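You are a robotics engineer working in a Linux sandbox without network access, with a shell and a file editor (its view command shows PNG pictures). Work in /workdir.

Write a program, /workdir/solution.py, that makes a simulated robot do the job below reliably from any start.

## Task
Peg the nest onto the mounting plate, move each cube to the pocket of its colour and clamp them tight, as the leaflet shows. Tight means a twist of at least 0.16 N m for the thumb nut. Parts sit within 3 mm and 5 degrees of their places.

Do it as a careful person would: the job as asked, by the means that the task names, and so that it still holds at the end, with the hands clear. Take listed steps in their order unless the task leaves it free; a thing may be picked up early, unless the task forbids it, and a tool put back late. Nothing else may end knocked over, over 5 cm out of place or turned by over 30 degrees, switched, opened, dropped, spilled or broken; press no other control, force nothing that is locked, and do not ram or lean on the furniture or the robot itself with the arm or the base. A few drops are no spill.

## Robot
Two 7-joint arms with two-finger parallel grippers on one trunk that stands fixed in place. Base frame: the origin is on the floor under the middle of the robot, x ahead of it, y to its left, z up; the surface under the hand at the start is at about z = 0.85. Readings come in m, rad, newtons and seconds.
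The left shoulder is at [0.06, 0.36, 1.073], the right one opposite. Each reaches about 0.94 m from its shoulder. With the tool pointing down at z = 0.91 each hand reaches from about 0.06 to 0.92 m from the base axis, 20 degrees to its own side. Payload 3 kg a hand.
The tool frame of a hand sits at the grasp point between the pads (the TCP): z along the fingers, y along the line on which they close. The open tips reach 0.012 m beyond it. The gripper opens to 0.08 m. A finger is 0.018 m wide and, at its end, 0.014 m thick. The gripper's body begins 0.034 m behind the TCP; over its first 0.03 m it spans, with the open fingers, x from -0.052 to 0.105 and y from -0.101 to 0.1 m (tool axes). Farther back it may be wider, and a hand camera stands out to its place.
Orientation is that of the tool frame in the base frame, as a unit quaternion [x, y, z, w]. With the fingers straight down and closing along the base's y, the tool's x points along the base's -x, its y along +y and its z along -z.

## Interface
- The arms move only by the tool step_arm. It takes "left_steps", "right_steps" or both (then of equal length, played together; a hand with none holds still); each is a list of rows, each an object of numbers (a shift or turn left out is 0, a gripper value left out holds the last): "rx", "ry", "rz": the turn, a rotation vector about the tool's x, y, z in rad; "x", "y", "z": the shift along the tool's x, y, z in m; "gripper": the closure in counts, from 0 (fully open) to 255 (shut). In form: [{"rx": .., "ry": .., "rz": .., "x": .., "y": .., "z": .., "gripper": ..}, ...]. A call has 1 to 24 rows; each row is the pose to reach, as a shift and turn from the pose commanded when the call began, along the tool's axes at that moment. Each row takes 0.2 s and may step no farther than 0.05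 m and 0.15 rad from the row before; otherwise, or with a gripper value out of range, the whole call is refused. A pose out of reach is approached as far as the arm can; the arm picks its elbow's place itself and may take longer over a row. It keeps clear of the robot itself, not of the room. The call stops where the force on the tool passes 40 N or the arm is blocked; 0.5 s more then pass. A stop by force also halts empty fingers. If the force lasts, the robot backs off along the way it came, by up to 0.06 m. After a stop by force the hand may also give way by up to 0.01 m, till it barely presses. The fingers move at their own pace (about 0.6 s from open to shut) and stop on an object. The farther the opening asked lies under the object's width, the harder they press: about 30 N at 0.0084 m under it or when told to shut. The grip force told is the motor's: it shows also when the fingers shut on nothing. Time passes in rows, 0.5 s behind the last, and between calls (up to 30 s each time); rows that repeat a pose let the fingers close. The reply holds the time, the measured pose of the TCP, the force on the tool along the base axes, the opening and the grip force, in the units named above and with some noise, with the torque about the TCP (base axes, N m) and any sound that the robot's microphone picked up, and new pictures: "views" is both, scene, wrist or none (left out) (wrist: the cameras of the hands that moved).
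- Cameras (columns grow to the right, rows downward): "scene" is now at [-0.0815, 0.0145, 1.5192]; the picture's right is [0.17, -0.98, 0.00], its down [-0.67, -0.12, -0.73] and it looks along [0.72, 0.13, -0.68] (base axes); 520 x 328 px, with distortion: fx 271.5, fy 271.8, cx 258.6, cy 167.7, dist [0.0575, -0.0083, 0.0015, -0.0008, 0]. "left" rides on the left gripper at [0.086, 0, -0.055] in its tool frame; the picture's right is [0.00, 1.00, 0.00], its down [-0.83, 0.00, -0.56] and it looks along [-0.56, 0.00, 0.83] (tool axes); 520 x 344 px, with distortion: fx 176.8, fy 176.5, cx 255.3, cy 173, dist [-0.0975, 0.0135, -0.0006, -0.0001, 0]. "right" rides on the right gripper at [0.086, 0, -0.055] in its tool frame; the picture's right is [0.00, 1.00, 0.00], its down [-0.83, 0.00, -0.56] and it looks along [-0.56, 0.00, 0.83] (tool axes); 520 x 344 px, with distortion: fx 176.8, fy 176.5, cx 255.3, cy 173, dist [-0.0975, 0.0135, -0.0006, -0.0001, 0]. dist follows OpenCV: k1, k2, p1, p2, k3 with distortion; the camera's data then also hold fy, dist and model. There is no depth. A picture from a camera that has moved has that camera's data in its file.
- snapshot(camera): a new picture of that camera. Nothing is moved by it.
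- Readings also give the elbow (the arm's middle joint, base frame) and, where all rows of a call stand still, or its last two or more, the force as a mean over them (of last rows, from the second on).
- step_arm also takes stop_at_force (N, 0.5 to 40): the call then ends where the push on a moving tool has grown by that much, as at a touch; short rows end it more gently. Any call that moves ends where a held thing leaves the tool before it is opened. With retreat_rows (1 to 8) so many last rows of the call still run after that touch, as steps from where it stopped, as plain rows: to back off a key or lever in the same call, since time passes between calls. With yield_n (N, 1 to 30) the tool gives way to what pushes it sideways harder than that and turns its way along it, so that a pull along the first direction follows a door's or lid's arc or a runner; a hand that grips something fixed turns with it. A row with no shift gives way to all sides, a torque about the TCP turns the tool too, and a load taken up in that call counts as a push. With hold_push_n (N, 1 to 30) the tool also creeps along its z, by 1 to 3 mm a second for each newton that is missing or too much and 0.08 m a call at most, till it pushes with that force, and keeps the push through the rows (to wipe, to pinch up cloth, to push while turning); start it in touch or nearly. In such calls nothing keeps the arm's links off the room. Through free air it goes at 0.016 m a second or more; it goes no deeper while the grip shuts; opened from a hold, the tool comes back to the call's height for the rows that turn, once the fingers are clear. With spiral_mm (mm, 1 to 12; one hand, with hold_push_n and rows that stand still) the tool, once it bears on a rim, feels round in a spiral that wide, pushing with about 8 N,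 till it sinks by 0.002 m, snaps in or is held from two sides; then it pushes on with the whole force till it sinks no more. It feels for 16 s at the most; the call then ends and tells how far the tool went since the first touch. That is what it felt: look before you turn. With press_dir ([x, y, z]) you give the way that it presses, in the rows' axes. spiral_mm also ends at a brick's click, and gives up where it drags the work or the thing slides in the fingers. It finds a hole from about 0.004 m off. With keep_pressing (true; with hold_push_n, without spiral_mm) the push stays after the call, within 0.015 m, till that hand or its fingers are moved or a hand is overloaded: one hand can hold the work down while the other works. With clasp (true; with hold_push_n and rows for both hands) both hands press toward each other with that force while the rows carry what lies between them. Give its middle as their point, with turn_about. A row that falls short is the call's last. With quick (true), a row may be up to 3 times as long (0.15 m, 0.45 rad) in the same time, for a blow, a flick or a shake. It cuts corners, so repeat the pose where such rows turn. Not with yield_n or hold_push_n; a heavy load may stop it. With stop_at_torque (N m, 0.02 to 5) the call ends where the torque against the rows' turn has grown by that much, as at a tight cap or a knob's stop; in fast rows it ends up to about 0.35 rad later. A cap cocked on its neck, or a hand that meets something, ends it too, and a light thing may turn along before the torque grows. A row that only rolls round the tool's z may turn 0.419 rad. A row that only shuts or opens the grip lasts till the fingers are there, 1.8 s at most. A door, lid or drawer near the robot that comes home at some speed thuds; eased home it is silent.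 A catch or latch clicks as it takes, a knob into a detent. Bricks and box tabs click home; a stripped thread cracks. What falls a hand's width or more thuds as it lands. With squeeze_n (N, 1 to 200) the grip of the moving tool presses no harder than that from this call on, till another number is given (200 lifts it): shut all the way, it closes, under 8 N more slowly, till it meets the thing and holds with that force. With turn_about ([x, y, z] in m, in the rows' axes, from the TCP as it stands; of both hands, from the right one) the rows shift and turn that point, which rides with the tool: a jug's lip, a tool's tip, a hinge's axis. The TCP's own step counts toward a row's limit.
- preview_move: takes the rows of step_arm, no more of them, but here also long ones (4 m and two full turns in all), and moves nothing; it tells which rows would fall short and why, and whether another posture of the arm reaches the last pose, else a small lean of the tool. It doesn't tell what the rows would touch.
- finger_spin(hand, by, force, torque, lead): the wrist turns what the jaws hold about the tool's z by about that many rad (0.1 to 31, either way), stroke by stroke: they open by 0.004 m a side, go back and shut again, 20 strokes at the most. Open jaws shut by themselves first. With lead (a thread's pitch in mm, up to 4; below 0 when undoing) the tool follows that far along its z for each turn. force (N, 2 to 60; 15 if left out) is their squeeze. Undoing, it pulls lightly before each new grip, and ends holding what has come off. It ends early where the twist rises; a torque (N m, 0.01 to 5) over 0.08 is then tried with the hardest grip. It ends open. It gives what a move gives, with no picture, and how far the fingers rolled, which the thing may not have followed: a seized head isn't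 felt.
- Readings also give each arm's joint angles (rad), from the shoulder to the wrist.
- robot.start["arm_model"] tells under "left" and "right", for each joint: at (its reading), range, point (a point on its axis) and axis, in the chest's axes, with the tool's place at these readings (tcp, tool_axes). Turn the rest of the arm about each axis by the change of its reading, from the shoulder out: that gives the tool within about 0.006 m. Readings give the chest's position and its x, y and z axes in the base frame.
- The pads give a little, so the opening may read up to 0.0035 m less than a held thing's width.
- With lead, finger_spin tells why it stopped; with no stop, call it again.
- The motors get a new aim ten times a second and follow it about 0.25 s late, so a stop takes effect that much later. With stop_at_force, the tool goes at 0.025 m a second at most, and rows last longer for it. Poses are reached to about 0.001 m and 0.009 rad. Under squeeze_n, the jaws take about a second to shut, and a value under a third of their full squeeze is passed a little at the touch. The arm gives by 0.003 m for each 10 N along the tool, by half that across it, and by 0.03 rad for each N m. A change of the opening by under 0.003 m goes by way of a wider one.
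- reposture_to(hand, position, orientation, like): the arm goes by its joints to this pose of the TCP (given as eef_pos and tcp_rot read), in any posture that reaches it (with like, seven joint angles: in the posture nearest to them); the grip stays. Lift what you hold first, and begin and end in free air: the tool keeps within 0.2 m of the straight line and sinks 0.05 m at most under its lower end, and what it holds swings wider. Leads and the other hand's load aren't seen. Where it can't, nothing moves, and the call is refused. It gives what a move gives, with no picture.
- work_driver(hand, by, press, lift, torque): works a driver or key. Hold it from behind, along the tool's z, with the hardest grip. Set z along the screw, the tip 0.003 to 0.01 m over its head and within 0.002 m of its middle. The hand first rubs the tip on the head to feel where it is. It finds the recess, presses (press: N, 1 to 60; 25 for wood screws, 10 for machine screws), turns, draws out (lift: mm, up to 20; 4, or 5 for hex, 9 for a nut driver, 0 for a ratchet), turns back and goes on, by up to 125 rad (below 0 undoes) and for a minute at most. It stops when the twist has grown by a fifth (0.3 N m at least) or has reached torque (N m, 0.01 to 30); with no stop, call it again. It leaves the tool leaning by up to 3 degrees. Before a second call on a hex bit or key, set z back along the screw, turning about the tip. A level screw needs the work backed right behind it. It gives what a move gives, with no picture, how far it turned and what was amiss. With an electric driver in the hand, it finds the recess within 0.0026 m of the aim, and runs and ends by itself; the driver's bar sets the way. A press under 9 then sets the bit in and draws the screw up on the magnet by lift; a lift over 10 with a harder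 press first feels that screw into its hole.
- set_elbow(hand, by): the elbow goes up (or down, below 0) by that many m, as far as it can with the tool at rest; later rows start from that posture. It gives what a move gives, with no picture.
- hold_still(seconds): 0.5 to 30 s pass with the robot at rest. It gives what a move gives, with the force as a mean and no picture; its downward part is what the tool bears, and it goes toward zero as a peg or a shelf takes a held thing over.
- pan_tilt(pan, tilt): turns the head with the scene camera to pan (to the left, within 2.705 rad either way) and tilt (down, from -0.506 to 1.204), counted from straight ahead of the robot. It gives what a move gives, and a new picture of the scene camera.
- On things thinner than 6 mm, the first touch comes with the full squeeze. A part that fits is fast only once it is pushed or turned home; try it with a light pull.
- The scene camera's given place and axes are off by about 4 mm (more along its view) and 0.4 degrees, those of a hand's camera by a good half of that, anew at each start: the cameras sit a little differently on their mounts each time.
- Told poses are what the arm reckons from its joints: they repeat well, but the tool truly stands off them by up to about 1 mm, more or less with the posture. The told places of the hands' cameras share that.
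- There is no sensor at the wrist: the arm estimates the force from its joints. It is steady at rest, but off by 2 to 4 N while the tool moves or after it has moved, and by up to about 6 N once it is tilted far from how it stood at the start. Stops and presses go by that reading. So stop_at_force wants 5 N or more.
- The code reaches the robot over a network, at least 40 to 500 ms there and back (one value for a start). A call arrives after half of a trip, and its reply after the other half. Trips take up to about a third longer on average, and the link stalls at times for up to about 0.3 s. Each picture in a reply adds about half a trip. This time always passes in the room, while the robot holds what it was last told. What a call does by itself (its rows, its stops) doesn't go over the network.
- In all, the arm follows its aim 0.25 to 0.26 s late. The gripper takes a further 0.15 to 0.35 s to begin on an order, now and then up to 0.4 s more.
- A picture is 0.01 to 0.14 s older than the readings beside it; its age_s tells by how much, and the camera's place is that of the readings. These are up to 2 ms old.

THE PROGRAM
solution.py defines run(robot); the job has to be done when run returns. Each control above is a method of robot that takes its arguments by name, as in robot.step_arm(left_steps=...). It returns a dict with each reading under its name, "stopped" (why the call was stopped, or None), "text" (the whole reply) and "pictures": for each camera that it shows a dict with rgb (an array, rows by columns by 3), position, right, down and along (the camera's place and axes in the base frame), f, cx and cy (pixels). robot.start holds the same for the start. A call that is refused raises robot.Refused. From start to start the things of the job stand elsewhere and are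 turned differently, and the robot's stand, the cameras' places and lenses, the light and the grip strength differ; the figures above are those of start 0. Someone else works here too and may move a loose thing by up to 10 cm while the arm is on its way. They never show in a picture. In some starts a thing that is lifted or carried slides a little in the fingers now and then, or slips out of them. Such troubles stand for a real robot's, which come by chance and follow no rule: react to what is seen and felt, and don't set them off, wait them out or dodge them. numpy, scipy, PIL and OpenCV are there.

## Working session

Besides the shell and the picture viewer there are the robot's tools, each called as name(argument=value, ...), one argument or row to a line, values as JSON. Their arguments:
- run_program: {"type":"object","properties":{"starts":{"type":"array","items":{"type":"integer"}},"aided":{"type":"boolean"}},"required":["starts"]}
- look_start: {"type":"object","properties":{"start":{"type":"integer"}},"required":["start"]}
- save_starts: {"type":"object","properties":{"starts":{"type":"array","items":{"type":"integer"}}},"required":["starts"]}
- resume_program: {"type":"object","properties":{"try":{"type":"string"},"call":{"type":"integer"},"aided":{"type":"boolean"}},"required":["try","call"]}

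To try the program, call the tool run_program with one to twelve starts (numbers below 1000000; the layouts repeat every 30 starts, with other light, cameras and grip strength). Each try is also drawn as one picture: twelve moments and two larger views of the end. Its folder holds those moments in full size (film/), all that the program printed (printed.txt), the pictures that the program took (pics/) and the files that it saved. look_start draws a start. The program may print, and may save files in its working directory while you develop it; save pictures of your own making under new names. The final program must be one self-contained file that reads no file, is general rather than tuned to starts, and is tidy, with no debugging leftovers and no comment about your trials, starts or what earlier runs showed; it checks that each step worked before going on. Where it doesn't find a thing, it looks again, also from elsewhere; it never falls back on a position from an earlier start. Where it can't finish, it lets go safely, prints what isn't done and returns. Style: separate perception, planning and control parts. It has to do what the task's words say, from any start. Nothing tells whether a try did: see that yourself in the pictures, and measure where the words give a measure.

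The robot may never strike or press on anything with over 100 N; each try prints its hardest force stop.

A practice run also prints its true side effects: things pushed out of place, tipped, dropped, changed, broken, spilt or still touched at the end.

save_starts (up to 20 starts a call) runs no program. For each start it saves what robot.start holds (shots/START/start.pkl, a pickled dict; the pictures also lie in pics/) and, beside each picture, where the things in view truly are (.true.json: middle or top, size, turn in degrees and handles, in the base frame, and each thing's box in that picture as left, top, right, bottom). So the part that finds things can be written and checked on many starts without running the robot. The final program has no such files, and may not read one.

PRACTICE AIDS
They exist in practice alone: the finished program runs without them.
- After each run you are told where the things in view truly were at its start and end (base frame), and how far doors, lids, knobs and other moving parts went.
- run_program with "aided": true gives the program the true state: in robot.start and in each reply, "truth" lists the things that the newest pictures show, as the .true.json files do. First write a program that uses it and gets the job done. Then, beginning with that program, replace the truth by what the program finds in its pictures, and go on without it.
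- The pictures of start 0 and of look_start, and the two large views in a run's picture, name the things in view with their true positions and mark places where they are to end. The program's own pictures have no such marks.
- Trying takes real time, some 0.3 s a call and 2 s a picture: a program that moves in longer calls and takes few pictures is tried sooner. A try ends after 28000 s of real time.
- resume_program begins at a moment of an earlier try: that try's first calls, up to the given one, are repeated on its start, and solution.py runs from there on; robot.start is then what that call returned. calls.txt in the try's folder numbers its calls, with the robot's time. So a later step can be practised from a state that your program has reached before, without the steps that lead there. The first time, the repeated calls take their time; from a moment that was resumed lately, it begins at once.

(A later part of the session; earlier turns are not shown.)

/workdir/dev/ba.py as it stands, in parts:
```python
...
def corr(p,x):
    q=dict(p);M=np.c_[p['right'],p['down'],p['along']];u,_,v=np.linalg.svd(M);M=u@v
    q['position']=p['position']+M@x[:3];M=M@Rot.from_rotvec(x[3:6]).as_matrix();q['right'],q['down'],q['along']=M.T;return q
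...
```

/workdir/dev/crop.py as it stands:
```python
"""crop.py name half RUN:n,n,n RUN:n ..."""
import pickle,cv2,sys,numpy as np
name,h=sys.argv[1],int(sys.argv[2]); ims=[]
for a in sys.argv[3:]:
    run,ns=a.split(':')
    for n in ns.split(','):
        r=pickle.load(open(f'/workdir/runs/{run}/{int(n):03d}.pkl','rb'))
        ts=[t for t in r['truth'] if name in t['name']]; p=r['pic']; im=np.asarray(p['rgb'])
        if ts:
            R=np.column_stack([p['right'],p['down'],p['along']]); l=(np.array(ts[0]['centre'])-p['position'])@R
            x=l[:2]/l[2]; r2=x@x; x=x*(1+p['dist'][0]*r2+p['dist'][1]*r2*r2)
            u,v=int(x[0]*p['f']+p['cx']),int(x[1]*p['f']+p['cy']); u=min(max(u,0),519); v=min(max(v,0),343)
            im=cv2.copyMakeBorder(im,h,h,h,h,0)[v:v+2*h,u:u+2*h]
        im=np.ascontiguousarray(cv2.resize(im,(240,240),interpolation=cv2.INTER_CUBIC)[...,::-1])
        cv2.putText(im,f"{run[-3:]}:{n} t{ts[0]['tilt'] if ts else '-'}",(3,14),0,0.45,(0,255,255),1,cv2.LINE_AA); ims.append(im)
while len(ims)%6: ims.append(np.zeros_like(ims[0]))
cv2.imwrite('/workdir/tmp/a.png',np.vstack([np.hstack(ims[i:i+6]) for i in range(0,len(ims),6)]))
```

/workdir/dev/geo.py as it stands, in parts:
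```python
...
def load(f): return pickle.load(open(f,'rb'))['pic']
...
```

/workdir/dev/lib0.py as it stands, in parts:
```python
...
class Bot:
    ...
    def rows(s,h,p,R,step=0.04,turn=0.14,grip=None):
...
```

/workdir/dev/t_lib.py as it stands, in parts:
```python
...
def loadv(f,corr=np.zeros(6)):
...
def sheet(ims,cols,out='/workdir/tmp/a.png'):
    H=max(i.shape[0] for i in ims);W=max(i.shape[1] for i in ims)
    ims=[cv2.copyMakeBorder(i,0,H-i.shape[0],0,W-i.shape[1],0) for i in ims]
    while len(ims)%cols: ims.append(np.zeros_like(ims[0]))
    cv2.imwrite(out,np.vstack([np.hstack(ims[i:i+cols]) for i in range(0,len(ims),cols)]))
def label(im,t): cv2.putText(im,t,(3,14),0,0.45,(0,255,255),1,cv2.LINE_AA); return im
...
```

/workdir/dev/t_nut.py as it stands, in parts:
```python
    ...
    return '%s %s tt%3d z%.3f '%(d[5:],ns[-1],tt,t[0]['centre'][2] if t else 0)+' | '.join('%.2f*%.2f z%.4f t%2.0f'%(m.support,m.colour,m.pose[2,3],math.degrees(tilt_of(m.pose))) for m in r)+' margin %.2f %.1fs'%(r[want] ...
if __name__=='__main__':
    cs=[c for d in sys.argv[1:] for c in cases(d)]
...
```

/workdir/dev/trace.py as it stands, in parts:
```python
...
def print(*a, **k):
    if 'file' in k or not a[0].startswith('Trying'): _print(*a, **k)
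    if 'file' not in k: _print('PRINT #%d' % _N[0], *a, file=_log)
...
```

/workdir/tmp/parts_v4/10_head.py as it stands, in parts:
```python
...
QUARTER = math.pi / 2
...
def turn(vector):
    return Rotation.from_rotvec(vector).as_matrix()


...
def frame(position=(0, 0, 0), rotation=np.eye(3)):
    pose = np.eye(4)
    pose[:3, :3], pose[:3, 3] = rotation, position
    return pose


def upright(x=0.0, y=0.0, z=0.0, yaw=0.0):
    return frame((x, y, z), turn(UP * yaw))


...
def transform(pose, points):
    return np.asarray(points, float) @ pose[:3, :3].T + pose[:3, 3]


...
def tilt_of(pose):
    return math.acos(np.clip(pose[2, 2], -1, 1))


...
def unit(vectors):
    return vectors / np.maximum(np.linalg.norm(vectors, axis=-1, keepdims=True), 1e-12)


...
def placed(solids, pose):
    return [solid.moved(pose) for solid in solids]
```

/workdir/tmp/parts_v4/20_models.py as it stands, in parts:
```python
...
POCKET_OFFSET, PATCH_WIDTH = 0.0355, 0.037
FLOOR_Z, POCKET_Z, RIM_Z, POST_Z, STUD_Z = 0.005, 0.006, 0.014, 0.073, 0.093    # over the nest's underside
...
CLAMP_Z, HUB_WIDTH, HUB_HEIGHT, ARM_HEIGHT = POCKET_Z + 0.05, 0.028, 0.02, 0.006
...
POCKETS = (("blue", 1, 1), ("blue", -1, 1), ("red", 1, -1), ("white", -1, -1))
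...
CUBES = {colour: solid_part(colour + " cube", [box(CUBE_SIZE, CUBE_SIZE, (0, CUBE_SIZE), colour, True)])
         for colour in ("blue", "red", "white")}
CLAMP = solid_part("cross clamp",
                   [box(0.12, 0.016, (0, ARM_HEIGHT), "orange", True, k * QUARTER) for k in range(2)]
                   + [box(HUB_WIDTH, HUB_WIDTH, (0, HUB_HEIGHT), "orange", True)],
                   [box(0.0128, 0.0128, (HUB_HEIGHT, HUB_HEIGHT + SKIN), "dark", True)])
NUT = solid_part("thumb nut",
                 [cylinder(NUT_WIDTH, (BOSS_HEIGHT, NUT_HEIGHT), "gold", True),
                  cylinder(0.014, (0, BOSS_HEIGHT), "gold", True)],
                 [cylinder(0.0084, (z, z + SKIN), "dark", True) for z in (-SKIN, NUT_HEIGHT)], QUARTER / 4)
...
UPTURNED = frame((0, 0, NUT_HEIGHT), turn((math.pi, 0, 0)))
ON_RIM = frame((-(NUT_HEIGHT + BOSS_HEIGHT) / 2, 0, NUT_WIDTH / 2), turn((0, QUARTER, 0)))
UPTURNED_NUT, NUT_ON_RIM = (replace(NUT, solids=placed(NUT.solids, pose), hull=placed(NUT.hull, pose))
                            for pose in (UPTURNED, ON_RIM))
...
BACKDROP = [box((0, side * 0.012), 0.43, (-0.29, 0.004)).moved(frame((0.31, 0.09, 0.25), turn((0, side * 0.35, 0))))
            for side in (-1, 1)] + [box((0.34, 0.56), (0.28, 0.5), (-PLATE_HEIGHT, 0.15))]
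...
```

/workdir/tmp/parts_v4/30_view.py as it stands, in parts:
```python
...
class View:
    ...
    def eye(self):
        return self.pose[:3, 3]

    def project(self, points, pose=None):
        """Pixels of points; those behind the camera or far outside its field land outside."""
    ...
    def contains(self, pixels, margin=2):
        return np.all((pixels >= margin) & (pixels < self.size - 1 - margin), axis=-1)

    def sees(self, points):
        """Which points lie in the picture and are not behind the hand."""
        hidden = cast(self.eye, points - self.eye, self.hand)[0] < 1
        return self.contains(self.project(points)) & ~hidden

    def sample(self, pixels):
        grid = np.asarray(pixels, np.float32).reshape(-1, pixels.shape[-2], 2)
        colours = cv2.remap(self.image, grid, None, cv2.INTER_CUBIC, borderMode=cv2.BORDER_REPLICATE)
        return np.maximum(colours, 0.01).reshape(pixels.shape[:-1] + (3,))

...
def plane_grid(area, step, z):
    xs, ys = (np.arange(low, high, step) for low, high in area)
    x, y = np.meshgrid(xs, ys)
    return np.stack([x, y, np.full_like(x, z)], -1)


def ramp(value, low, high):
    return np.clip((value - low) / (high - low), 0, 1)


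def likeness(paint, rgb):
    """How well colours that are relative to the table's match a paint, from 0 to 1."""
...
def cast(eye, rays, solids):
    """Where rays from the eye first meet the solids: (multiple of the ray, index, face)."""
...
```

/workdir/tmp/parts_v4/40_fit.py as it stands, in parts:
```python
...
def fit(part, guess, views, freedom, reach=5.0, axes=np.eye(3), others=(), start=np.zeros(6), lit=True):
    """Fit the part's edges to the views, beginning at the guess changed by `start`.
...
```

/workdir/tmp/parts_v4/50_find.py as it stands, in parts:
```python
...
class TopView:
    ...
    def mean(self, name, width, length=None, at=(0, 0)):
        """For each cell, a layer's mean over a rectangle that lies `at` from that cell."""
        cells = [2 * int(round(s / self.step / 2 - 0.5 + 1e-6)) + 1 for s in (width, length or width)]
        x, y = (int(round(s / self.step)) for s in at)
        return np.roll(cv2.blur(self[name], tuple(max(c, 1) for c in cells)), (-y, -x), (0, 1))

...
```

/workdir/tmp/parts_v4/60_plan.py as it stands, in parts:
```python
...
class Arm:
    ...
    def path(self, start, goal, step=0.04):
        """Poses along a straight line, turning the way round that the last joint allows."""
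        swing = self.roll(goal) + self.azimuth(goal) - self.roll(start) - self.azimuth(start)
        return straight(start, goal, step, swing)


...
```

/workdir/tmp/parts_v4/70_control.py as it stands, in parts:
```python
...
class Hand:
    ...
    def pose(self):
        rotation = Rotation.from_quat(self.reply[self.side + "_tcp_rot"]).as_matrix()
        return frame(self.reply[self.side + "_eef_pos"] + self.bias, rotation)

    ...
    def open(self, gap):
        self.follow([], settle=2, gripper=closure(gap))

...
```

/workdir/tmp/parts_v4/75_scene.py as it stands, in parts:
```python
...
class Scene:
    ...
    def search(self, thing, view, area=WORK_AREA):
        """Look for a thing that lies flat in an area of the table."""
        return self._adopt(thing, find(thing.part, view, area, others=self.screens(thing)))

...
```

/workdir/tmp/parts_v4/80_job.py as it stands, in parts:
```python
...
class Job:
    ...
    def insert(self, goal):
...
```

```bash
cd /workdir && python3 dev/crop.py nut 40 030_start149:204,206 030_start131:200,202,204 && python3 dev/lg.py 030_start149 200 212 | cut -c1-190; python3 dev/lg.py 030_start131 196 230 | grep -v "^#.*step" | cut -c1-190
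```

```text
#200 step L 7r t448.2 [0.5985 0.1086 1.0179] F [-0.7 0.6 -1.1] Tz -0.12 gap 0.0 23.7
#201 step L 6r g0 t450.2 [0.5717 0.1859 1.0431] F [0.3 0.4 -0.6] Tz -0.12 gap 0.0799 0.1
#202 snap L
   fit thumb nut (0.5606 0.1680 0.8492 y-0.0 t16.1) d [0. 0. 0.] q 0.99/1.00 n72 found v1 err [ 0.3 -1.8 -1.1] dyaw -3.0 tt 0
   nofind thumb nut
   nofind thumb nut
   nofind thumb nut
   nofind thumb nut
   nofind thumb nut
   nofind thumb nut
#203 step L 10r g77 t454.0 [0.5341 0.1772 0.9602] F [1.2 0.0 -0.3] Tz -0.04 gap 0.0559 0.2
#204 snap L
   fit thumb nut (0.5612 0.1696 0.8486 y0.2 t9.2) d [ 0.6 1.6 -0.7] q 0.82/0.98 n103 v1 err [ 1.2 -1.1 -1.5] dyaw -2.8 tt 0
#205 step L 15r g77 t458.1 [0.5552 0.1924 0.9369] F [0.5 0.7 -0.8] Tz -0.08 gap 0.0559 0.1
#206 snap L
   fit thumb nut (0.5602 0.1707 0.8491 y0.3 t1.4) d [-1. 1.1 0.5] q 0.66/0.00 n125 v1 err [ 0.4 -1.3 -0.9] dyaw -2.7 tt 0
   nofind thumb nut
   fit thumb nut (0.5620 0.1644 0.8514 y-0.3 t40.3) d [ 0.8 -5.2 2.9] q 0.55/0.70 n219 any multi v2 err [ 1.1 -2.5 -0.5] dyaw -3.3 tt 0
   fit thumb nut/UP (0.5593 0.1679 0.8562 y1.4 t42.6) d [-1.9 -1.7 7.7] q 0.45/0.83 n317 any multi v2 err [1.1 1. 4.1] dyaw -1.6 tt 0
   fit thumb nut/RIM (0.5605 0.1749 0.8480 y127.9 t12.8) d [-0.7 5.3 -0.6] q 0.40/0.77 n231 any multi v2 err [ 1.6 -2.1 2.8] dyaw -10.1 tt 0
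   fit thumb nut (0.5620 0.1644 0.8514 y-0.3 t40.3) d [ 0. -0. 0.] q 0.49/0.40 n114 inplace v1 err [ 1.2 -2.5 -0.5] dyaw -3.3 tt 0
   fit thumb nut (0.5603 0.1715 0.8428 y0.2 t7.3) d [-0.9 1.9 -5.7] q 0.36/0.56 n122 any multi v1 err [ 0.3 0.5 -7.2] dyaw -2.8 tt 0
   fit thumb nut/UP (0.5614 0.1649 0.8488 y-0.8 t28.2) d [ 0.2 -4.7 0.2] q 0.37/0.79 n169 any multi v1 err [-0.2 -3.7 -2.2] dyaw -3.8 tt 0
   fit thumb nut/RIM (0.5620 0.1819 0.8569 y88.7 t13.9) d [ 0.8 12.3 8.4] q 0.49/0.42 n134 any multi v1 err [-0.2 4.9 11.6] dyaw -4.3 tt 0
   fit thumb nut/UP (0.5615 0.1650 0.8488 y-0.8 t28.2) d [ 0.1 0.1 -0. ] q 0.36/0.79 n169 inplace v1 err [-0.2 -3.6 -2.2] dyaw -3.8 tt 0
PRINT #206 Trying again: the thumb nut is not where it was
#207 step L 9r g0 t472.6 [0.527 0.2453 1.043 ] F [0.8 -0.3 -0.4] Tz -0.07 gap 0.0799 0.1
#208 snap L
   fit thumb nut (0.5604 0.1716 0.8498 y-0.0 t1.9) d [0. 0. 0.] q 0.80/1.00 n72 found v1 err [ 0.3 -0.1 -0.2] dyaw -3.0 tt 0
   nofind thumb nut
   nofind thumb nut
   nofind thumb nut
   nofind thumb nut
   nofind thumb nut
   nofind thumb nut
#209 step L 9r g0 t475.7 [0.4825 0.1985 1.0427] F [1.6 0.1 0.4] Tz -0.02 gap 0.0799 0.0
#210 snap L
   fit thumb nut (0.5594 0.1708 0.8499 y-0.0 t4.5) d [0. 0. 0.] q 0.75/1.00 n71 found v1 err [-0.6 -0.5 -0.1] dyaw -3.0 tt 0
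   nofind thumb nut
   nofind thumb nut
   nofind thumb nut
   nofind thumb nut
   nofind thumb nut
   nofind thumb nut
#211 step L 15r g0 t480.1 [0.5908 0.2454 1.0436] F [0.9 -1.2 0.1] Tz -0.11 gap 0.0799 0.0
#212 snap L
   fit thumb nut (0.5606 0.1718 0.8495 y0.0 t1.8) d [0. 0. 0.] q 0.80/0.98 n71 found v1 err [ 0.6 0.1 -0.5] dyaw -3.0 tt 0
   nofind thumb nut
   nofind thumb nut
   nofind thumb nut
   nofind thumb nut
   nofind thumb nut
   nofind thumb nut
DROP nut row 9 [0.6147 0.0562 0.9731]
PRINT #196 Trying again: injected drop of the nut
#200 snap L
   fit thumb nut (0.5297 0.0742 0.8492 y-0.0 t17.4) d [0. 0. 0.] q 0.48/0.70 n78 found v1 err [-7.2 4. -6.2] dyaw -2.0 tt 90
   nofind thumb nut
   nofind thumb nut
   nofind thumb nut
   nofind thumb nut
   nofind thumb nut
   nofind thumb nut
#202 snap L
   fit thumb nut (0.5296 0.0697 0.8495 y-0.1 t12.9) d [-0.1 -4.5 0.3] q 0.46/0.76 n104 v1 err [-7.5 0.1 -5.8] dyaw -2.1 tt 90
   fit thumb nut (0.5302 0.0699 0.8500 y0.0 t10.0) d [0. 0. 0.] q 0.44/0.73 n105 found v1 err [-7.2 0.7 -5.1] dyaw -2.0 tt 90
#204 snap L
   fit thumb nut (0.5335 0.0713 0.8503 y-0.2 t6.3) d [3.2 1.4 0.3] q 0.40/0.88 n126 v1 err [-3.9 2.7 -4.8] dyaw -2.2 tt 90
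   fit thumb nut (0.5321 0.0710 0.8500 y-0.0 t15.8) d [0. 0. 0.] q 0.40/0.96 n125 found v1 err [-3.9 2.2 -5.3] dyaw -2.0 tt 90
   fit thumb nut (0.5313 0.0741 0.8550 y1.9 t27.1) d [-0.8 3. 5. ] q 0.46/0.94 n235 any multi v2 err [-4.5 3.2 -0.9] dyaw -0.1 tt 90
   fit thumb nut/UP (0.5327 0.0718 0.8591 y1.5 t27.7) d [0.6 0.8 9.1] q 0.47/0.67 n332 any multi v2 err [-2.7 1.2 3.2] dyaw -0.5 tt 90
   fit thumb nut/RIM (0.5344 0.0756 0.8505 y-83.1 t21.7) d [2.4 4.6 0.5] q 0.37/0.99 n325 any multi v2 err [-4.4 5. 1. ] dyaw 4.9 tt 90
   fit thumb nut (0.5313 0.0741 0.8550 y1.9 t27.1) d [ 0. 0. -0.] q 0.46/1.00 n128 inplace v1 err [-4.4 3.2 -0.9] dyaw -0.1 tt 90
   fit thumb nut (0.5344 0.0726 0.8483 y3.0 t27.2) d [ 2.3 1.6 -1.7] q 0.54/1.00 n124 any multi v1 err [-2.5 1.1 -7.6] dyaw 1.0 tt 90
   fit thumb nut/UP (0.5344 0.0695 0.8515 y1.5 t23.4) d [ 2.4 -1.5 1.5] q 0.52/0.74 n177 any multi v1 err [-1.5 -0.9 -4.2] dyaw -0.5 tt 90
   fit thumb nut/RIM (0.5350 0.0713 0.8463 y-47.7 t11.9) d [ 3. 0.3 -3.8] q 0.39/1.00 n167 any multi v1 err [-4.1 2.5 -3.1] dyaw -4.7 tt 90
   fit thumb nut (0.5344 0.0726 0.8483 y3.0 t27.2) d [ 0. 0. -0.] q 0.53/1.00 n123 inplace v1 err [-2.5 1.1 -7.6] dyaw 1.0 tt 90
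PICK thumb nut (0.5344 0.0726 0.8483 y3.0 t27.2) left lean 0.47 settle [-0.46 -0.12 -0.  ] open 0.056 cost 11.5 [-0.001  0.004  0.018]
PRINT #210 Trying again: the fingers missed the thumb nut
#212 snap L
   fit thumb nut (0.5364 0.0693 0.8491 y3.9 t14.8) d [ 2.1 -3.3 0.8] q 0.45/0.99 n103 v1 err [-1.5 -1.8 -6.1] dyaw -0.1 tt 90
   fit thumb nut (0.5360 0.0679 0.8496 y0.0 t5.4) d [0. 0. 0.] q 0.47/1.00 n105 found v1 err [-1.5 -1.6 -5.5] dyaw -4.0 tt 90
#214 snap L
   fit thumb nut (0.5408 0.0707 0.8487 y0.5 t13.5) d [ 4.8 2.9 -0.8] q 0.28/0.41 n126 v1 err [ 2.9 -0.1 -6.5] dyaw -3.5 tt 90
   nofind thumb nut
   fit thumb nut (0.5320 0.0643 0.8541 y-0.8 t25.5) d [-4. -3.6 4.5] q 0.39/0.71 n228 any multi v2 err [-6.5 -1.3 -1.7] dyaw -4.8 tt 90
   fit thumb nut/UP (0.5385 0.0633 0.8501 y-1.2 t25.2) d [ 2.5 -4.5 0.5] q 0.44/0.88 n316 any multi v2 err [ 2.1 -2.7 -5.7] dyaw -5.2 tt 90
   fit thumb nut/RIM (0.5344 0.0677 0.8492 y-173.8 t3.5) d [-1.6 -0.1 -0.4] q 0.71/0.85 n246 any multi v2 err [-1.1 -0.2 -0.3] dyaw 2.2 tt 90
   fit thumb nut/RIM (0.5344 0.0675 0.8492 y-173.9 t3.5) d [ 0. -0.2 0. ] q 0.51/0.73 n128 inplace v1 err [-1.1 -0.4 -0.3] dyaw 2.1 tt 90
   fit thumb nut (0.5279 0.0648 0.8504 y-0.7 t16.4) d [-8. -3.1 0.9] q 0.32/0.44 n125 any multi v1 err [-8.1 -3.2 -4.9] dyaw -4.7 tt 90
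   fit thumb nut/UP (0.5326 0.0606 0.8454 y0.5 t19.5) d [-3.4 -7.2 -4.2] q 0.33/0.74 n159 any multi v1 err [ -4.5 -10.9 -10. ] dyaw -3.5 tt 90
   fit thumb nut/RIM (0.5350 0.0634 0.8466 y-173.3 t3.6) d [-1. -4.5 -3. ] q 0.52/0.71 n145 any multi v1 err [-0.8 -4.6 -2.9] dyaw 2.7 tt 90
   fit thumb nut/RIM (0.5350 0.0632 0.8466 y-173.4 t3.6) d [-0. -0.2 0. ] q 0.51/0.70 n146 inplace v1 err [-0.8 -4.7 -2.9] dyaw 2.6 tt 90
PRINT #214 Trying again: the thumb nut is not where it was
#216 snap L
   nofind thumb nut
   nofind thumb nut
   nofind thumb nut
   nofind thumb nut
   nofind thumb nut
   nofind thumb nut
   nofind thumb nut
#218 snap L
   fit thumb nut (0.5278 0.0658 0.8499 y-0.0 t10.7) d [0. 0. 0.] q 0.41/0.75 n71 found v1 err [-8.9 -2.4 -5.3] dyaw -4.0 tt 90
   nofind thumb nut
   nofind thumb nut
   nofind thumb nut
   nofind thumb nut
   nofind thumb nut
   nofind thumb nut
#220 snap L
   fit thumb nut (0.5334 0.0668 0.8496 y0.0 t6.7) d [0. 0. 0.] q 0.58/0.98 n72 found v1 err [-3.8 -2.5 -5.5] dyaw -4.0 tt 90
   nofind thumb nut
   nofind thumb nut
   nofind thumb nut
   nofind thumb nut
   nofind thumb nut
   nofind thumb nut
#222 snap L
   nofind thumb nut
   nofind thumb nut
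   nofind thumb nut
   nofind thumb nut
   nofind thumb nut
   nofind thumb nut
   nofind thumb nut
#224 snap R
   fit thumb nut (0.5344 0.0771 0.8502 y-0.0 t12.0) d [0. 0. 0.] q 0.50/0.72 n76 found v1 err [-2.5 6.8 -4.9] dyaw -4.0 tt 90
   fit thumb nut (0.5263 0.0525 0.8653 y-0.0 t9.3) d [0. 0. 0.] q 0.53/0.63 n76 found v1 err [-10.9 -17.5 10.2] dyaw -4.0 tt 90
   fit thumb nut (0.5230 0.0430 0.8713 y0.0 t9.4) d [0. 0. 0.] q 0.50/0.62 n76 found v1 err [-14.1 -26.9 16.2] dyaw -4.0 tt 90
   nofind thumb nut
   nofind thumb nut
   nofind thumb nut
   nofind thumb nut
#226 snap R
   fit thumb nut (0.5295 0.0492 0.8660 y1.0 t14.1) d [ 3.2 -3.4 0.7] q 0.29/0.32 n106 v1 err [ -9.4 -21.5 10.7] dyaw -3.0 tt 90
   fit thumb nut (0.5371 0.0713 0.8481 y0.0 t4.1) d [0. 0. 0.] q 0.62/0.98 n93 found v1 err [-0.5 2.6 -6.9] dyaw -4.0 tt 90
#228 snap R
   fit thumb nut (0.5272 0.0587 0.8654 y0.2 t19.0) d [0.8 6.1 0.1] q 0.23/0.37 n123 v1 err [ -9.5 -12.6 10. ] dyaw -3.8 tt 90
   nofind thumb nut
   fit thumb nut (0.5260 0.0616 0.8647 y-2.0 t31.4) d [-0.3 9. -0.6] q 0.43/0.67 n236 any multi v2 err [-7.8 -7.7 8.6] dyaw -6.0 tt 90
   fit thumb nut/UP (0.5289 0.0588 0.8706 y-0.8 t19.1) d [2.6 6.2 5.3] q 0.33/0.57 n324 any multi v2 err [ -6.7 -11.3 15.2] dyaw -4.8 tt 90
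   fit thumb nut/RIM (0.5311 0.0611 0.8618 y51.9 t8.8) d [ 4.8 8.5 -3.5] q 0.42/0.79 n305 any multi v2 err [ -7.8 -11.9 12. ] dyaw 2.9 tt 90
   fit thumb nut/RIM (0.5312 0.0613 0.8619 y51.9 t8.8) d [0.1 0.2 0. ] q 0.46/0.77 n164 inplace v1 err [ -7.7 -11.7 12. ] dyaw 2.9 tt 90
   fit thumb nut (0.5271 0.0615 0.8612 y-1.2 t18.3) d [ 0.8 8.9 -4.2] q 0.38/0.49 n121 any multi v1 err [-8.3 -7.5 5.8] dyaw -5.2 tt 90
   fit thumb nut/UP (0.5279 0.0576 0.8696 y0.6 t16.4) d [1.6 5.1 4.3] q 0.30/0.42 n174 any multi v1 err [ -9.7 -13.6 14.3] dyaw -3.4 tt 90
   fit thumb nut/RIM (0.5304 0.0605 0.8614 y58.1 t8.4) d [ 4.1 7.9 -3.9] q 0.44/0.65 n163 any multi v1 err [ -8. -12.4 11.6] dyaw 9.1 tt 90
   fit thumb nut/RIM (0.5304 0.0607 0.8614 y58.1 t8.4) d [0. 0.2 0. ] q 0.45/0.65 n163 inplace v1 err [ -8. -12.2 11.6] dyaw 9.1 tt 90
PRINT #228 Trying again: the thumb nut is not where it was
```

View /workdir/tmp/a.png

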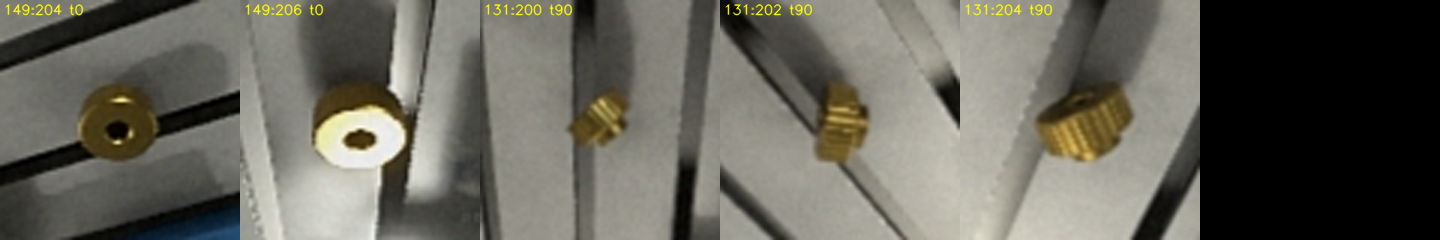

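```bash
cd /workdir && cat > dev/nutcases.py <<'EOF'
import sys,re,glob,pickle,numpy as np
def cases(d):
    L=open(d+'/log.txt').read().split('\n'); corr={}; snaps=[]; out=[]; plate=None; bias={}
    for l in L:
        m=re.match(r"#(\d+) snapshot \{'camera': '(\w+)'",l)
        if m: snaps.append((int(m.group(1)),m.group(2)))
        if l.startswith('   calib'):
            corr[snaps[-1][1]]=np.array([float(x) for x in re.search(r'\[(.*?)\]',l).group(1).split()])
            p=[float(x) for x in re.search(r'\((\S+) (\S+) (\S+) y(\S+) ',l).groups()]
            plate=plate or p; bias[snaps[-1][1]]=np.array(plate[:3])-p[:3]
        if l.startswith('   fit thumb nut (') and ('any multi v2' in l or 'any v2' in l) and snaps[-1][1] in corr:
            p=np.array([float(x) for x in re.search(r'\((\S+) (\S+) (\S+) y',l).groups()])
            dd=np.array([float(x) for x in re.search(r' d \[(.*?)\]',l).group(1).split()])/1000
            ns=[s[0] for s in snaps[-2:]]
            t=[t for t in pickle.load(open(f'{d}/{ns[-1]:03d}.pkl','rb'))['truth'] if t['name']=='thumb nut']
            t0=[t for t in pickle.load(open(f'{d}/{ns[0]:03d}.pkl','rb'))['truth'] if t['name']=='thumb nut']
            if t and t0 and np.linalg.norm(np.subtract(t[0]['centre'],t0[0]['centre']))<0.002:
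                out.append(dict(d=d,ns=ns,corr=corr[snaps[-1][1]],guess=p-dd,truth=t[0],plate=plate))
    return out
cs=[c for d in sorted(glob.glob('runs/02[0-9]_*')+glob.glob('runs/030*')) for c in cases(d)]
pickle.dump(cs,open('tmp/nutcases.pkl','wb'))
print(len(cs))
import collections
print(collections.Counter((int(c['truth']['tilt']/10+.5)*10, round(c['truth']['centre'][2],2)) for c in cs))
EOF
python3 dev/nutcases.py; python3 - <<'EOF'
import pickle,numpy as np
p=pickle.load(open('/workdir/runs/030_start149/206.pkl','rb'))
im=np.asarray(p['pic']['rgb']); print([t for t in p['truth'] if 'nut' in t['name']])
t=[t for t in p['truth'] if 'nut' in t['name']][0]
l,tp,r,b=[int(x) for x in t['box']]
print(im[tp-4:b+4:2,(l+r)//2-6].tolist())
EOF
```

```text
172
Counter({(0, 0.86): 50, (0, 0.95): 35, (0, 0.96): 28, (20, 0.86): 18, (180, 0.88): 14, (180, 0.86): 8, (90, 0.86): 8, (70, 0.93): 3, (140, 0.86): 2, (130, 0.86): 2, (180, 0.95): 1, (70, 0.86): 1, (0, 0.87): 1, (50, 0.93): 1})
[{'name': 'thumb nut', 'centre': [0.56, 0.172, 0.858], 'size': [0.028, 0.027, 0.016], 'yaw': -42.0, 'tilt': 0, 'foot_top_z': [0.85, 0.866]}]Traceback (most recent call last):
  File "<stdin>", line 5, in <module>
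KeyError: 'box'
```

```bash
cd /workdir && cat > tmp/g.py <<'EOF'
import sys; sys.path.insert(0,'/workdir/dev')
from t_lib import *
cs=pickle.load(open('tmp/nutcases.pkl','rb'))
ims=[];rows=[]
for c in cs:
    for n in c['ns']:
        v=loadv(f"{c['d']}/{n:03d}.pkl",c['corr'])
        raw=np.asarray(pickle.load(open(f"{c['d']}/{n:03d}.pkl",'rb'))['pic']['rgb'])
        ctr=np.array(c['truth']['centre'])
        a=np.linspace(0,6.28,24); pts=ctr+np.column_stack([0.009*np.cos(a),0.009*np.sin(a),np.full(24,0.005)])
        px=v.project(pts)
        if not v.contains(px).all(): continue
        rgb=v.sample(px); lk=likeness('gold',rgb).mean()
        rows.append((lk,c['d'],n,c['truth']['tilt'],np.median(rgb,0),np.median(raw[px[:,1].astype(int),px[:,0].astype(int)],0),raw,px.mean(0)))
rows.sort(key=lambda r:r[0])
seen=set()
for r in rows:
    if (r[1],round(r[7][0]/8),round(r[7][1]/8)) in seen: continue
    seen.add((r[1],round(r[7][0]/8),round(r[7][1]/8)))
    print('%.2f'%r[0],*r[1:6])
    ims.append(label(np.ascontiguousarray(cv2.resize(cv2.getRectSubPix(r[6],(70,70),tuple(map(float,r[7]))),(210,210),interpolation=cv2.INTER_CUBIC)[...,::-1]),'%s:%d'%(r[1][-6:],r[2])))
    if len(ims)==18: break
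sheet(ims,6)
EOF
python3 tmp/g.py
```

```text
0.00 runs/030_start149 206 0 [1.91 1.9  1.66] [231.5 233.  185. ]
0.31 runs/030_start131 214 90 [1.01 0.97 0.88] [146.  133.5 103. ]
0.36 runs/030_start131 356 90 [1.14 1.11 1.05] [111.5 107.   91.5]
0.37 runs/030_start131 228 90 [1.27 1.23 1.14] [116.5 114.   93.5]
0.40 runs/030_start131 312 90 [1.07 1.02 0.93] [96.5 85.5 69.5]
0.41 runs/030_start138 213 180 [1.46 1.42 1.04] [216.5 190.5 126.5]
0.43 runs/030_start131 290 90 [1.08 1.04 0.95] [112.  106.   77.5]
0.49 runs/030_start129 233 69 [0.97 0.96 0.7 ] [142.5 138.5  96. ]
0.51 runs/030_start129 209 69 [0.58 0.48 0.3 ] [78.5 64.5 34. ]
0.55 runs/028_start118 438 180 [1.67 1.6  1.19] [178.5 163.5 114.5]
0.62 runs/030_start129 261 69 [0.68 0.58 0.4 ] [107.5  93.   56. ]
0.63 runs/030_start131 202 90 [0.8  0.66 0.43] [114.5  95.   52. ]
0.67 runs/030_start131 310 90 [1.15 1.04 0.84] [139.5 134.   81.5]
0.68 runs/030_start145 253 128 [0.53 0.49 0.39] [51.5 47.  35. ]
0.70 runs/030_start131 288 90 [1.22 1.13 0.82] [149.5 136.   80.5]
0.72 runs/030_start129 235 69 [0.79 0.65 0.32] [91.5 64.5 24.5]
0.73 runs/030_start131 226 90 [1.3  1.2  0.78] [151.  133.   63.5]
0.77 runs/030_start145 239 128 [0.56 0.49 0.3 ] [58.5 50.  25.5]
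```

View /workdir/tmp/a.png

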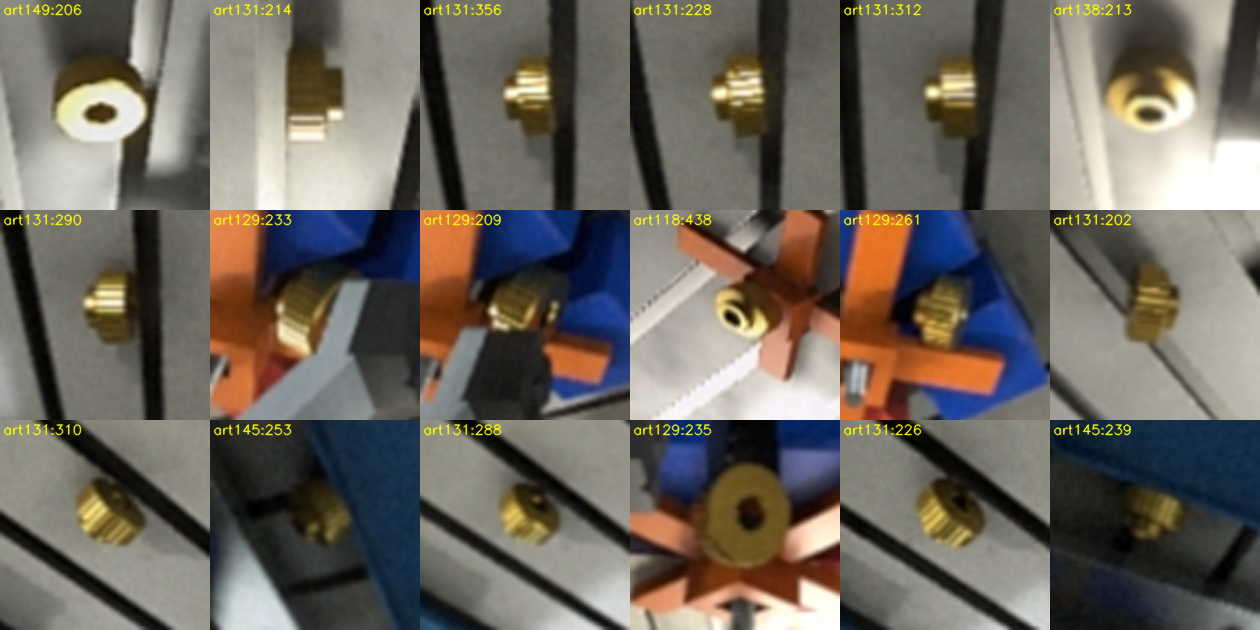

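```bash
cd /workdir && cat > tmp/n2.py <<'EOF'
import sys; sys.path.insert(0,'/workdir/dev')
from t_lib import *
from multiprocessing import Pool

def patch(view, middle):
    sight = unit(middle - view.eye)
    across = unit(np.cross(sight, view.pose[:3, 1]))
    grid = plane_grid(((-0.024, 0.0241),) * 2, 0.0015, 0).reshape(-1, 3)
    points = middle + grid[np.linalg.norm(grid, axis=1) < 0.024] @ [across, np.cross(sight, across), sight]
    points = points[view.sees(points)]
    rgb = view.sample(view.project(points)) if len(points) else points
    gold = likeness("gold", rgb)
    return points, gold, ramp(rgb[:, 1], 1.25, 1.55) * (1 - gold)

def outline_share(part, pose, views, others=()):
    solids = placed(part.solids, pose)
    both = either = 0.0
    for view in views:
        points, gold, glare = patch(view, solids[0].pose[:3, 3])
        first = cast(view.eye, points - view.eye, solids + list(others))[1]
        inside, outside = np.isin(first, (0, 1)), ~np.isin(first, (0,1,2,3))
        both += gold[inside].sum() + glare[inside].sum()
        either += inside.sum() + gold[outside].sum()
    return both / max(either, 20)

def middle_of(views, guess):
    middle = guess
    for _ in range(5):
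        left, right = 0.01 * np.eye(3), 0.01 * guess
        for view in views:
            points, gold, glare = patch(view, middle)
            if gold.sum() > 10:
                sight = unit(np.average(points, 0, gold + 0.3*glare) - view.eye)
                square = np.eye(3) - np.outer(sight, sight)
                left, right = left + square, right + square @ view.eye
        middle = np.linalg.solve(left, right)
    return middle

def one(c):
    vs=[loadv(f"{c['d']}/{n:03d}.pkl",c['corr']) for n in c['ns']]
    m=middle_of(vs,c['guess']+[0,0,0.01]); t=c['truth']
    return c, m
if __name__=='__main__':
    cs=pickle.load(open('tmp/nutcases.pkl','rb'))
    import collections; G=collections.defaultdict(list)
    with Pool(2) as P:
        for c,m in P.imap(one,cs):
            t=c['truth']; e=(m-t['centre'])*1000; g=(c['guess']+[0,0,0.008]-t['centre'])*1000
            G[(int(t['tilt']/20+.5)*20,round(t['centre'][2],2))].append(np.r_[e,g])
            if np.linalg.norm(e)>6: print(c['d'],c['ns'],t['tilt'],t['centre'],e,g)
    for k,v in sorted(G.items()): v=np.array(v); print(k,len(v),'mean',v.mean(0)[:3],'sd',v.std(0)[:3],'guess err max',np.linalg.norm(v[:,3:],axis=1).max().round(1))
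EOF
python3 tmp/n2.py
```

```text
runs/020_start66 [203, 205] 0 [0.615, 0.048, 0.949] [-0.85  1.18  5.86] [-1.4 -0.1  0. ]
runs/028_start114 [157, 159] 0 [0.715, -0.001, 0.957] [ 0.31 -1.38  6.74] [-0.6  1.7  0.8]
runs/028_start114 [208, 210] 0 [0.715, -0.001, 0.949] [-0.22 -1.34  7.22] [-0.5  0.6 -0.1]
runs/028_start118 [208, 210] 180 [0.608, -0.335, 0.878] [-17.1  32.3  72.6] [-17.1  32.3  70.6]
runs/028_start118 [282, 284] 180 [0.608, -0.335, 0.878] [-37.3  72.6  52.7] [-37.3  72.6  50.7]
runs/028_start118 [334, 336] 180 [0.608, -0.335, 0.878] [-60.1  52.7  71.8] [-60.1  52.7  69.8]
runs/028_start118 [370, 372] 180 [0.608, -0.335, 0.878] [-58.3 113.1  52.6] [-58.3 113.1  50.6]
runs/028_start118 [378, 380] 180 [0.608, -0.335, 0.878] [-80.3  23.3  73.8] [-80.3  23.3  71.8]
runs/028_start118 [386, 388] 180 [0.608, -0.335, 0.878] [161.8 277.3  73. ] [161.8 277.3  71. ]
runs/028_start118 [422, 424] 180 [0.608, -0.335, 0.878] [-80.2 150.8  72.6] [-80.2 150.8  70.6]
runs/028_start118 [430, 432] 180 [0.608, -0.335, 0.878] [-64.   27.4  53. ] [-64.   27.4  51. ]
runs/028_start118 [438, 440] 180 [0.608, -0.335, 0.878] [138.7 263.5  82.1] [138.7 263.5  80.1]
runs/030_start129 [209, 211] 69 [0.614, 0.038, 0.929] [  6.5  55.3 -39.6] [  6.5  55.3 -41.6]
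runs/030_start129 [233, 235] 69 [0.614, 0.038, 0.929] [  9.8  71.7 -53.9] [  9.8  71.7 -55.9]
runs/030_start131 [251, 253] 90 [0.538, 0.069, 0.863] [283.7 -17.8  96.5] [283.7 -17.8  94.5]
runs/030_start131 [288, 290] 90 [0.538, 0.069, 0.863] [-4.76 -4.17  5.09] [-27.6 -29.1  24.2]
runs/030_start131 [300, 302] 90 [0.538, 0.069, 0.863] [300.91 -61.89 102.6 ] [292.4 -62.2  87.5]
runs/030_start149 [232, 234] 0 [0.56, 0.172, 0.858] [-15.8 -56.3  30.9] [-15.8 -56.3  28.9]
runs/030_start149 [240, 242] 0 [0.56, 0.172, 0.858] [238.8 -17.  106.3] [238.8 -17.  104.3]
runs/030_start149 [302, 304] 0 [0.56, 0.172, 0.858] [-38.1 -56.7  73.3] [-38.1 -56.7  71.3]
runs/030_start149 [324, 326] 0 [0.56, 0.172, 0.858] [-0.64  1.55  7.65] [-18.3  -8.1  27.3]
runs/030_start149 [344, 346] 0 [0.56, 0.172, 0.858] [ -5.6 -85.7  72.6] [ -5.6 -85.7  70.6]
runs/030_start149 [352, 354] 0 [0.56, 0.172, 0.858] [251.2 -28.2  92.7] [251.2 -28.2  90.7]
runs/030_start149 [366, 368] 0 [0.56, 0.172, 0.858] [ -35.7 -131.2   74. ] [ -35.7 -131.2   72. ]
runs/030_start149 [402, 404] 0 [0.56, 0.172, 0.858] [283.14 -13.11 120.93] [265.1 -14.5  99.7]
runs/030_start149 [424, 426] 0 [0.56, 0.172, 0.858] [-48.6 -17.5 101.6] [-48.6 -17.5  99.6]
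runs/030_start149 [450, 452] 0 [0.56, 0.172, 0.858] [271.6 -64.3 102.4] [271.6 -64.3 100.4]
(0, 0.86) 50 mean [17.95 -9.56 17.68] sd [72.57 25.34 33.81] guess err max 296.6
(0, 0.87) 1 mean [ 1.07 -0.77 -1.17] sd [0. 0. 0.] guess err max 1.5
(0, 0.95) 35 mean [-0.34  0.35  4.72] sd [0.6  1.25 0.86] guess err max 2.4
(0, 0.96) 28 mean [-0.    0.13  4.2 ] sd [0.68 1.05 1.03] guess err max 2.4
(20, 0.86) 18 mean [-0.9   0.55  2.12] sd [1.22 0.76 0.83] guess err max 6.8
(40, 0.93) 1 mean [-2.04  0.59  2.02] sd [0. 0. 0.] guess err max 5.6
(60, 0.86) 1 mean [-0.08  2.08  2.87] sd [0. 0. 0.] guess err max 8.1
(60, 0.93) 3 mean [  6.28  41.34 -32.09] sd [ 2.96 32.04 21.54] guess err max 91.4
(100, 0.86) 8 mean [ 71.08 -10.73  26.81] sd [127.8   20.17  42.05] guess err max 311.5
(120, 0.86) 2 mean [-1.35  1.48 -0.23] sd [0.67 0.69 1.32] guess err max 24.3
(140, 0.86) 2 mean [-1.1   0.45 -1.65] sd [0.23 0.8  1.6 ] guess err max 6.3
(180, 0.86) 8 mean [-0.99 -0.19 -1.63] sd [0.99 0.7  2.48] guess err max 21.2
(180, 0.88) 14 mean [-6.81 72.51 43.08] sd [70.93 92.05 33.36] guess err max 328.8
(180, 0.95) 1 mean [ 0.94  0.17 -0.87] sd [0. 0. 0.] guess err max 4.0
```

```bash
cd /workdir && cat > tmp/n3.py <<'EOF'
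import sys; sys.path.insert(0,'/workdir/dev'); sys.path.insert(0,'/workdir/tmp')
from t_lib import *
from n2 import patch, outline_share, middle_of
from multiprocessing import Pool
M.colour_share=lambda part,pose,views,others=(): outline_share(part,pose,views,others)
ST=[(NUT,0,1),(UPTURNED_NUT,0,1),(NUT,0.45,6),(UPTURNED_NUT,0.45,6),(NUT_ON_RIM,0,12),(NUT_ON_RIM,0.6,8),(NUT_ON_RIM,-0.6,8)]
def fixture(c):
    x,y,z,yaw=c['plate']; P=upright(x,y,z,math.radians(yaw))
    s=placed(BACKDROP,P)
    for col,i,j in POCKETS: s+=placed(CUBES[col].hull,P@upright(i*POCKET_OFFSET,j*POCKET_OFFSET,POCKET_Z))
    return s+placed(CLAMP.hull,P@upright(z=CLAMP_Z,yaw=QUARTER/2))
def one(c):
    vs=[loadv(f"{c['d']}/{n:03d}.pkl",c['corr']) for n in c['ns']]
    others=fixture(c); t0=time.time()
    m=middle_of(vs,c['guess']+[0,0,0.01]); out=[]
    for k,(part,tilt,count) in enumerate(ST):
        for h in np.arange(count)*2*math.pi/count:
            pose=upright(*m,h)@frame(rotation=turn((0,tilt,0)))@frame(-part.solids[0].pose[:3,3])
            pre=outline_share(part,pose,vs,others)
            r=fit(part,pose,vs,(0.01,0.01,0.006,0.2,0.2,0.2),others=others)
            own=r.pose@{NUT:np.eye(4),UPTURNED_NUT:UPTURNED,NUT_ON_RIM:ON_RIM}[part]
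            out.append((k,pre,r.support,r.colour,r.count,math.degrees(tilt_of(own)),*transform(own,[0,0,0.008])))
    return c,np.array(out),time.time()-t0
if __name__=='__main__':
    cs=pickle.load(open('tmp/nutcases.pkl','rb'))
    keep=[];seen=set()
    for c in cs:
        key=(c['d'][-3:],tuple(c['truth']['centre']),c['truth']['tilt'],tuple(np.round(c['guess'],2)))
        if key not in seen: seen.add(key); keep.append(c)
    print(len(keep))
    with Pool(2) as P: R=P.map(one,keep,1)
    pickle.dump(R,open('tmp/n3.pkl','wb')); print(np.mean([r[2] for r in R]))
EOF
OMP_NUM_THREADS=1 OPENBLAS_NUM_THREADS=1 timeout 570 python3 tmp/n3.py
```

```text
154
4.6508895932854
```

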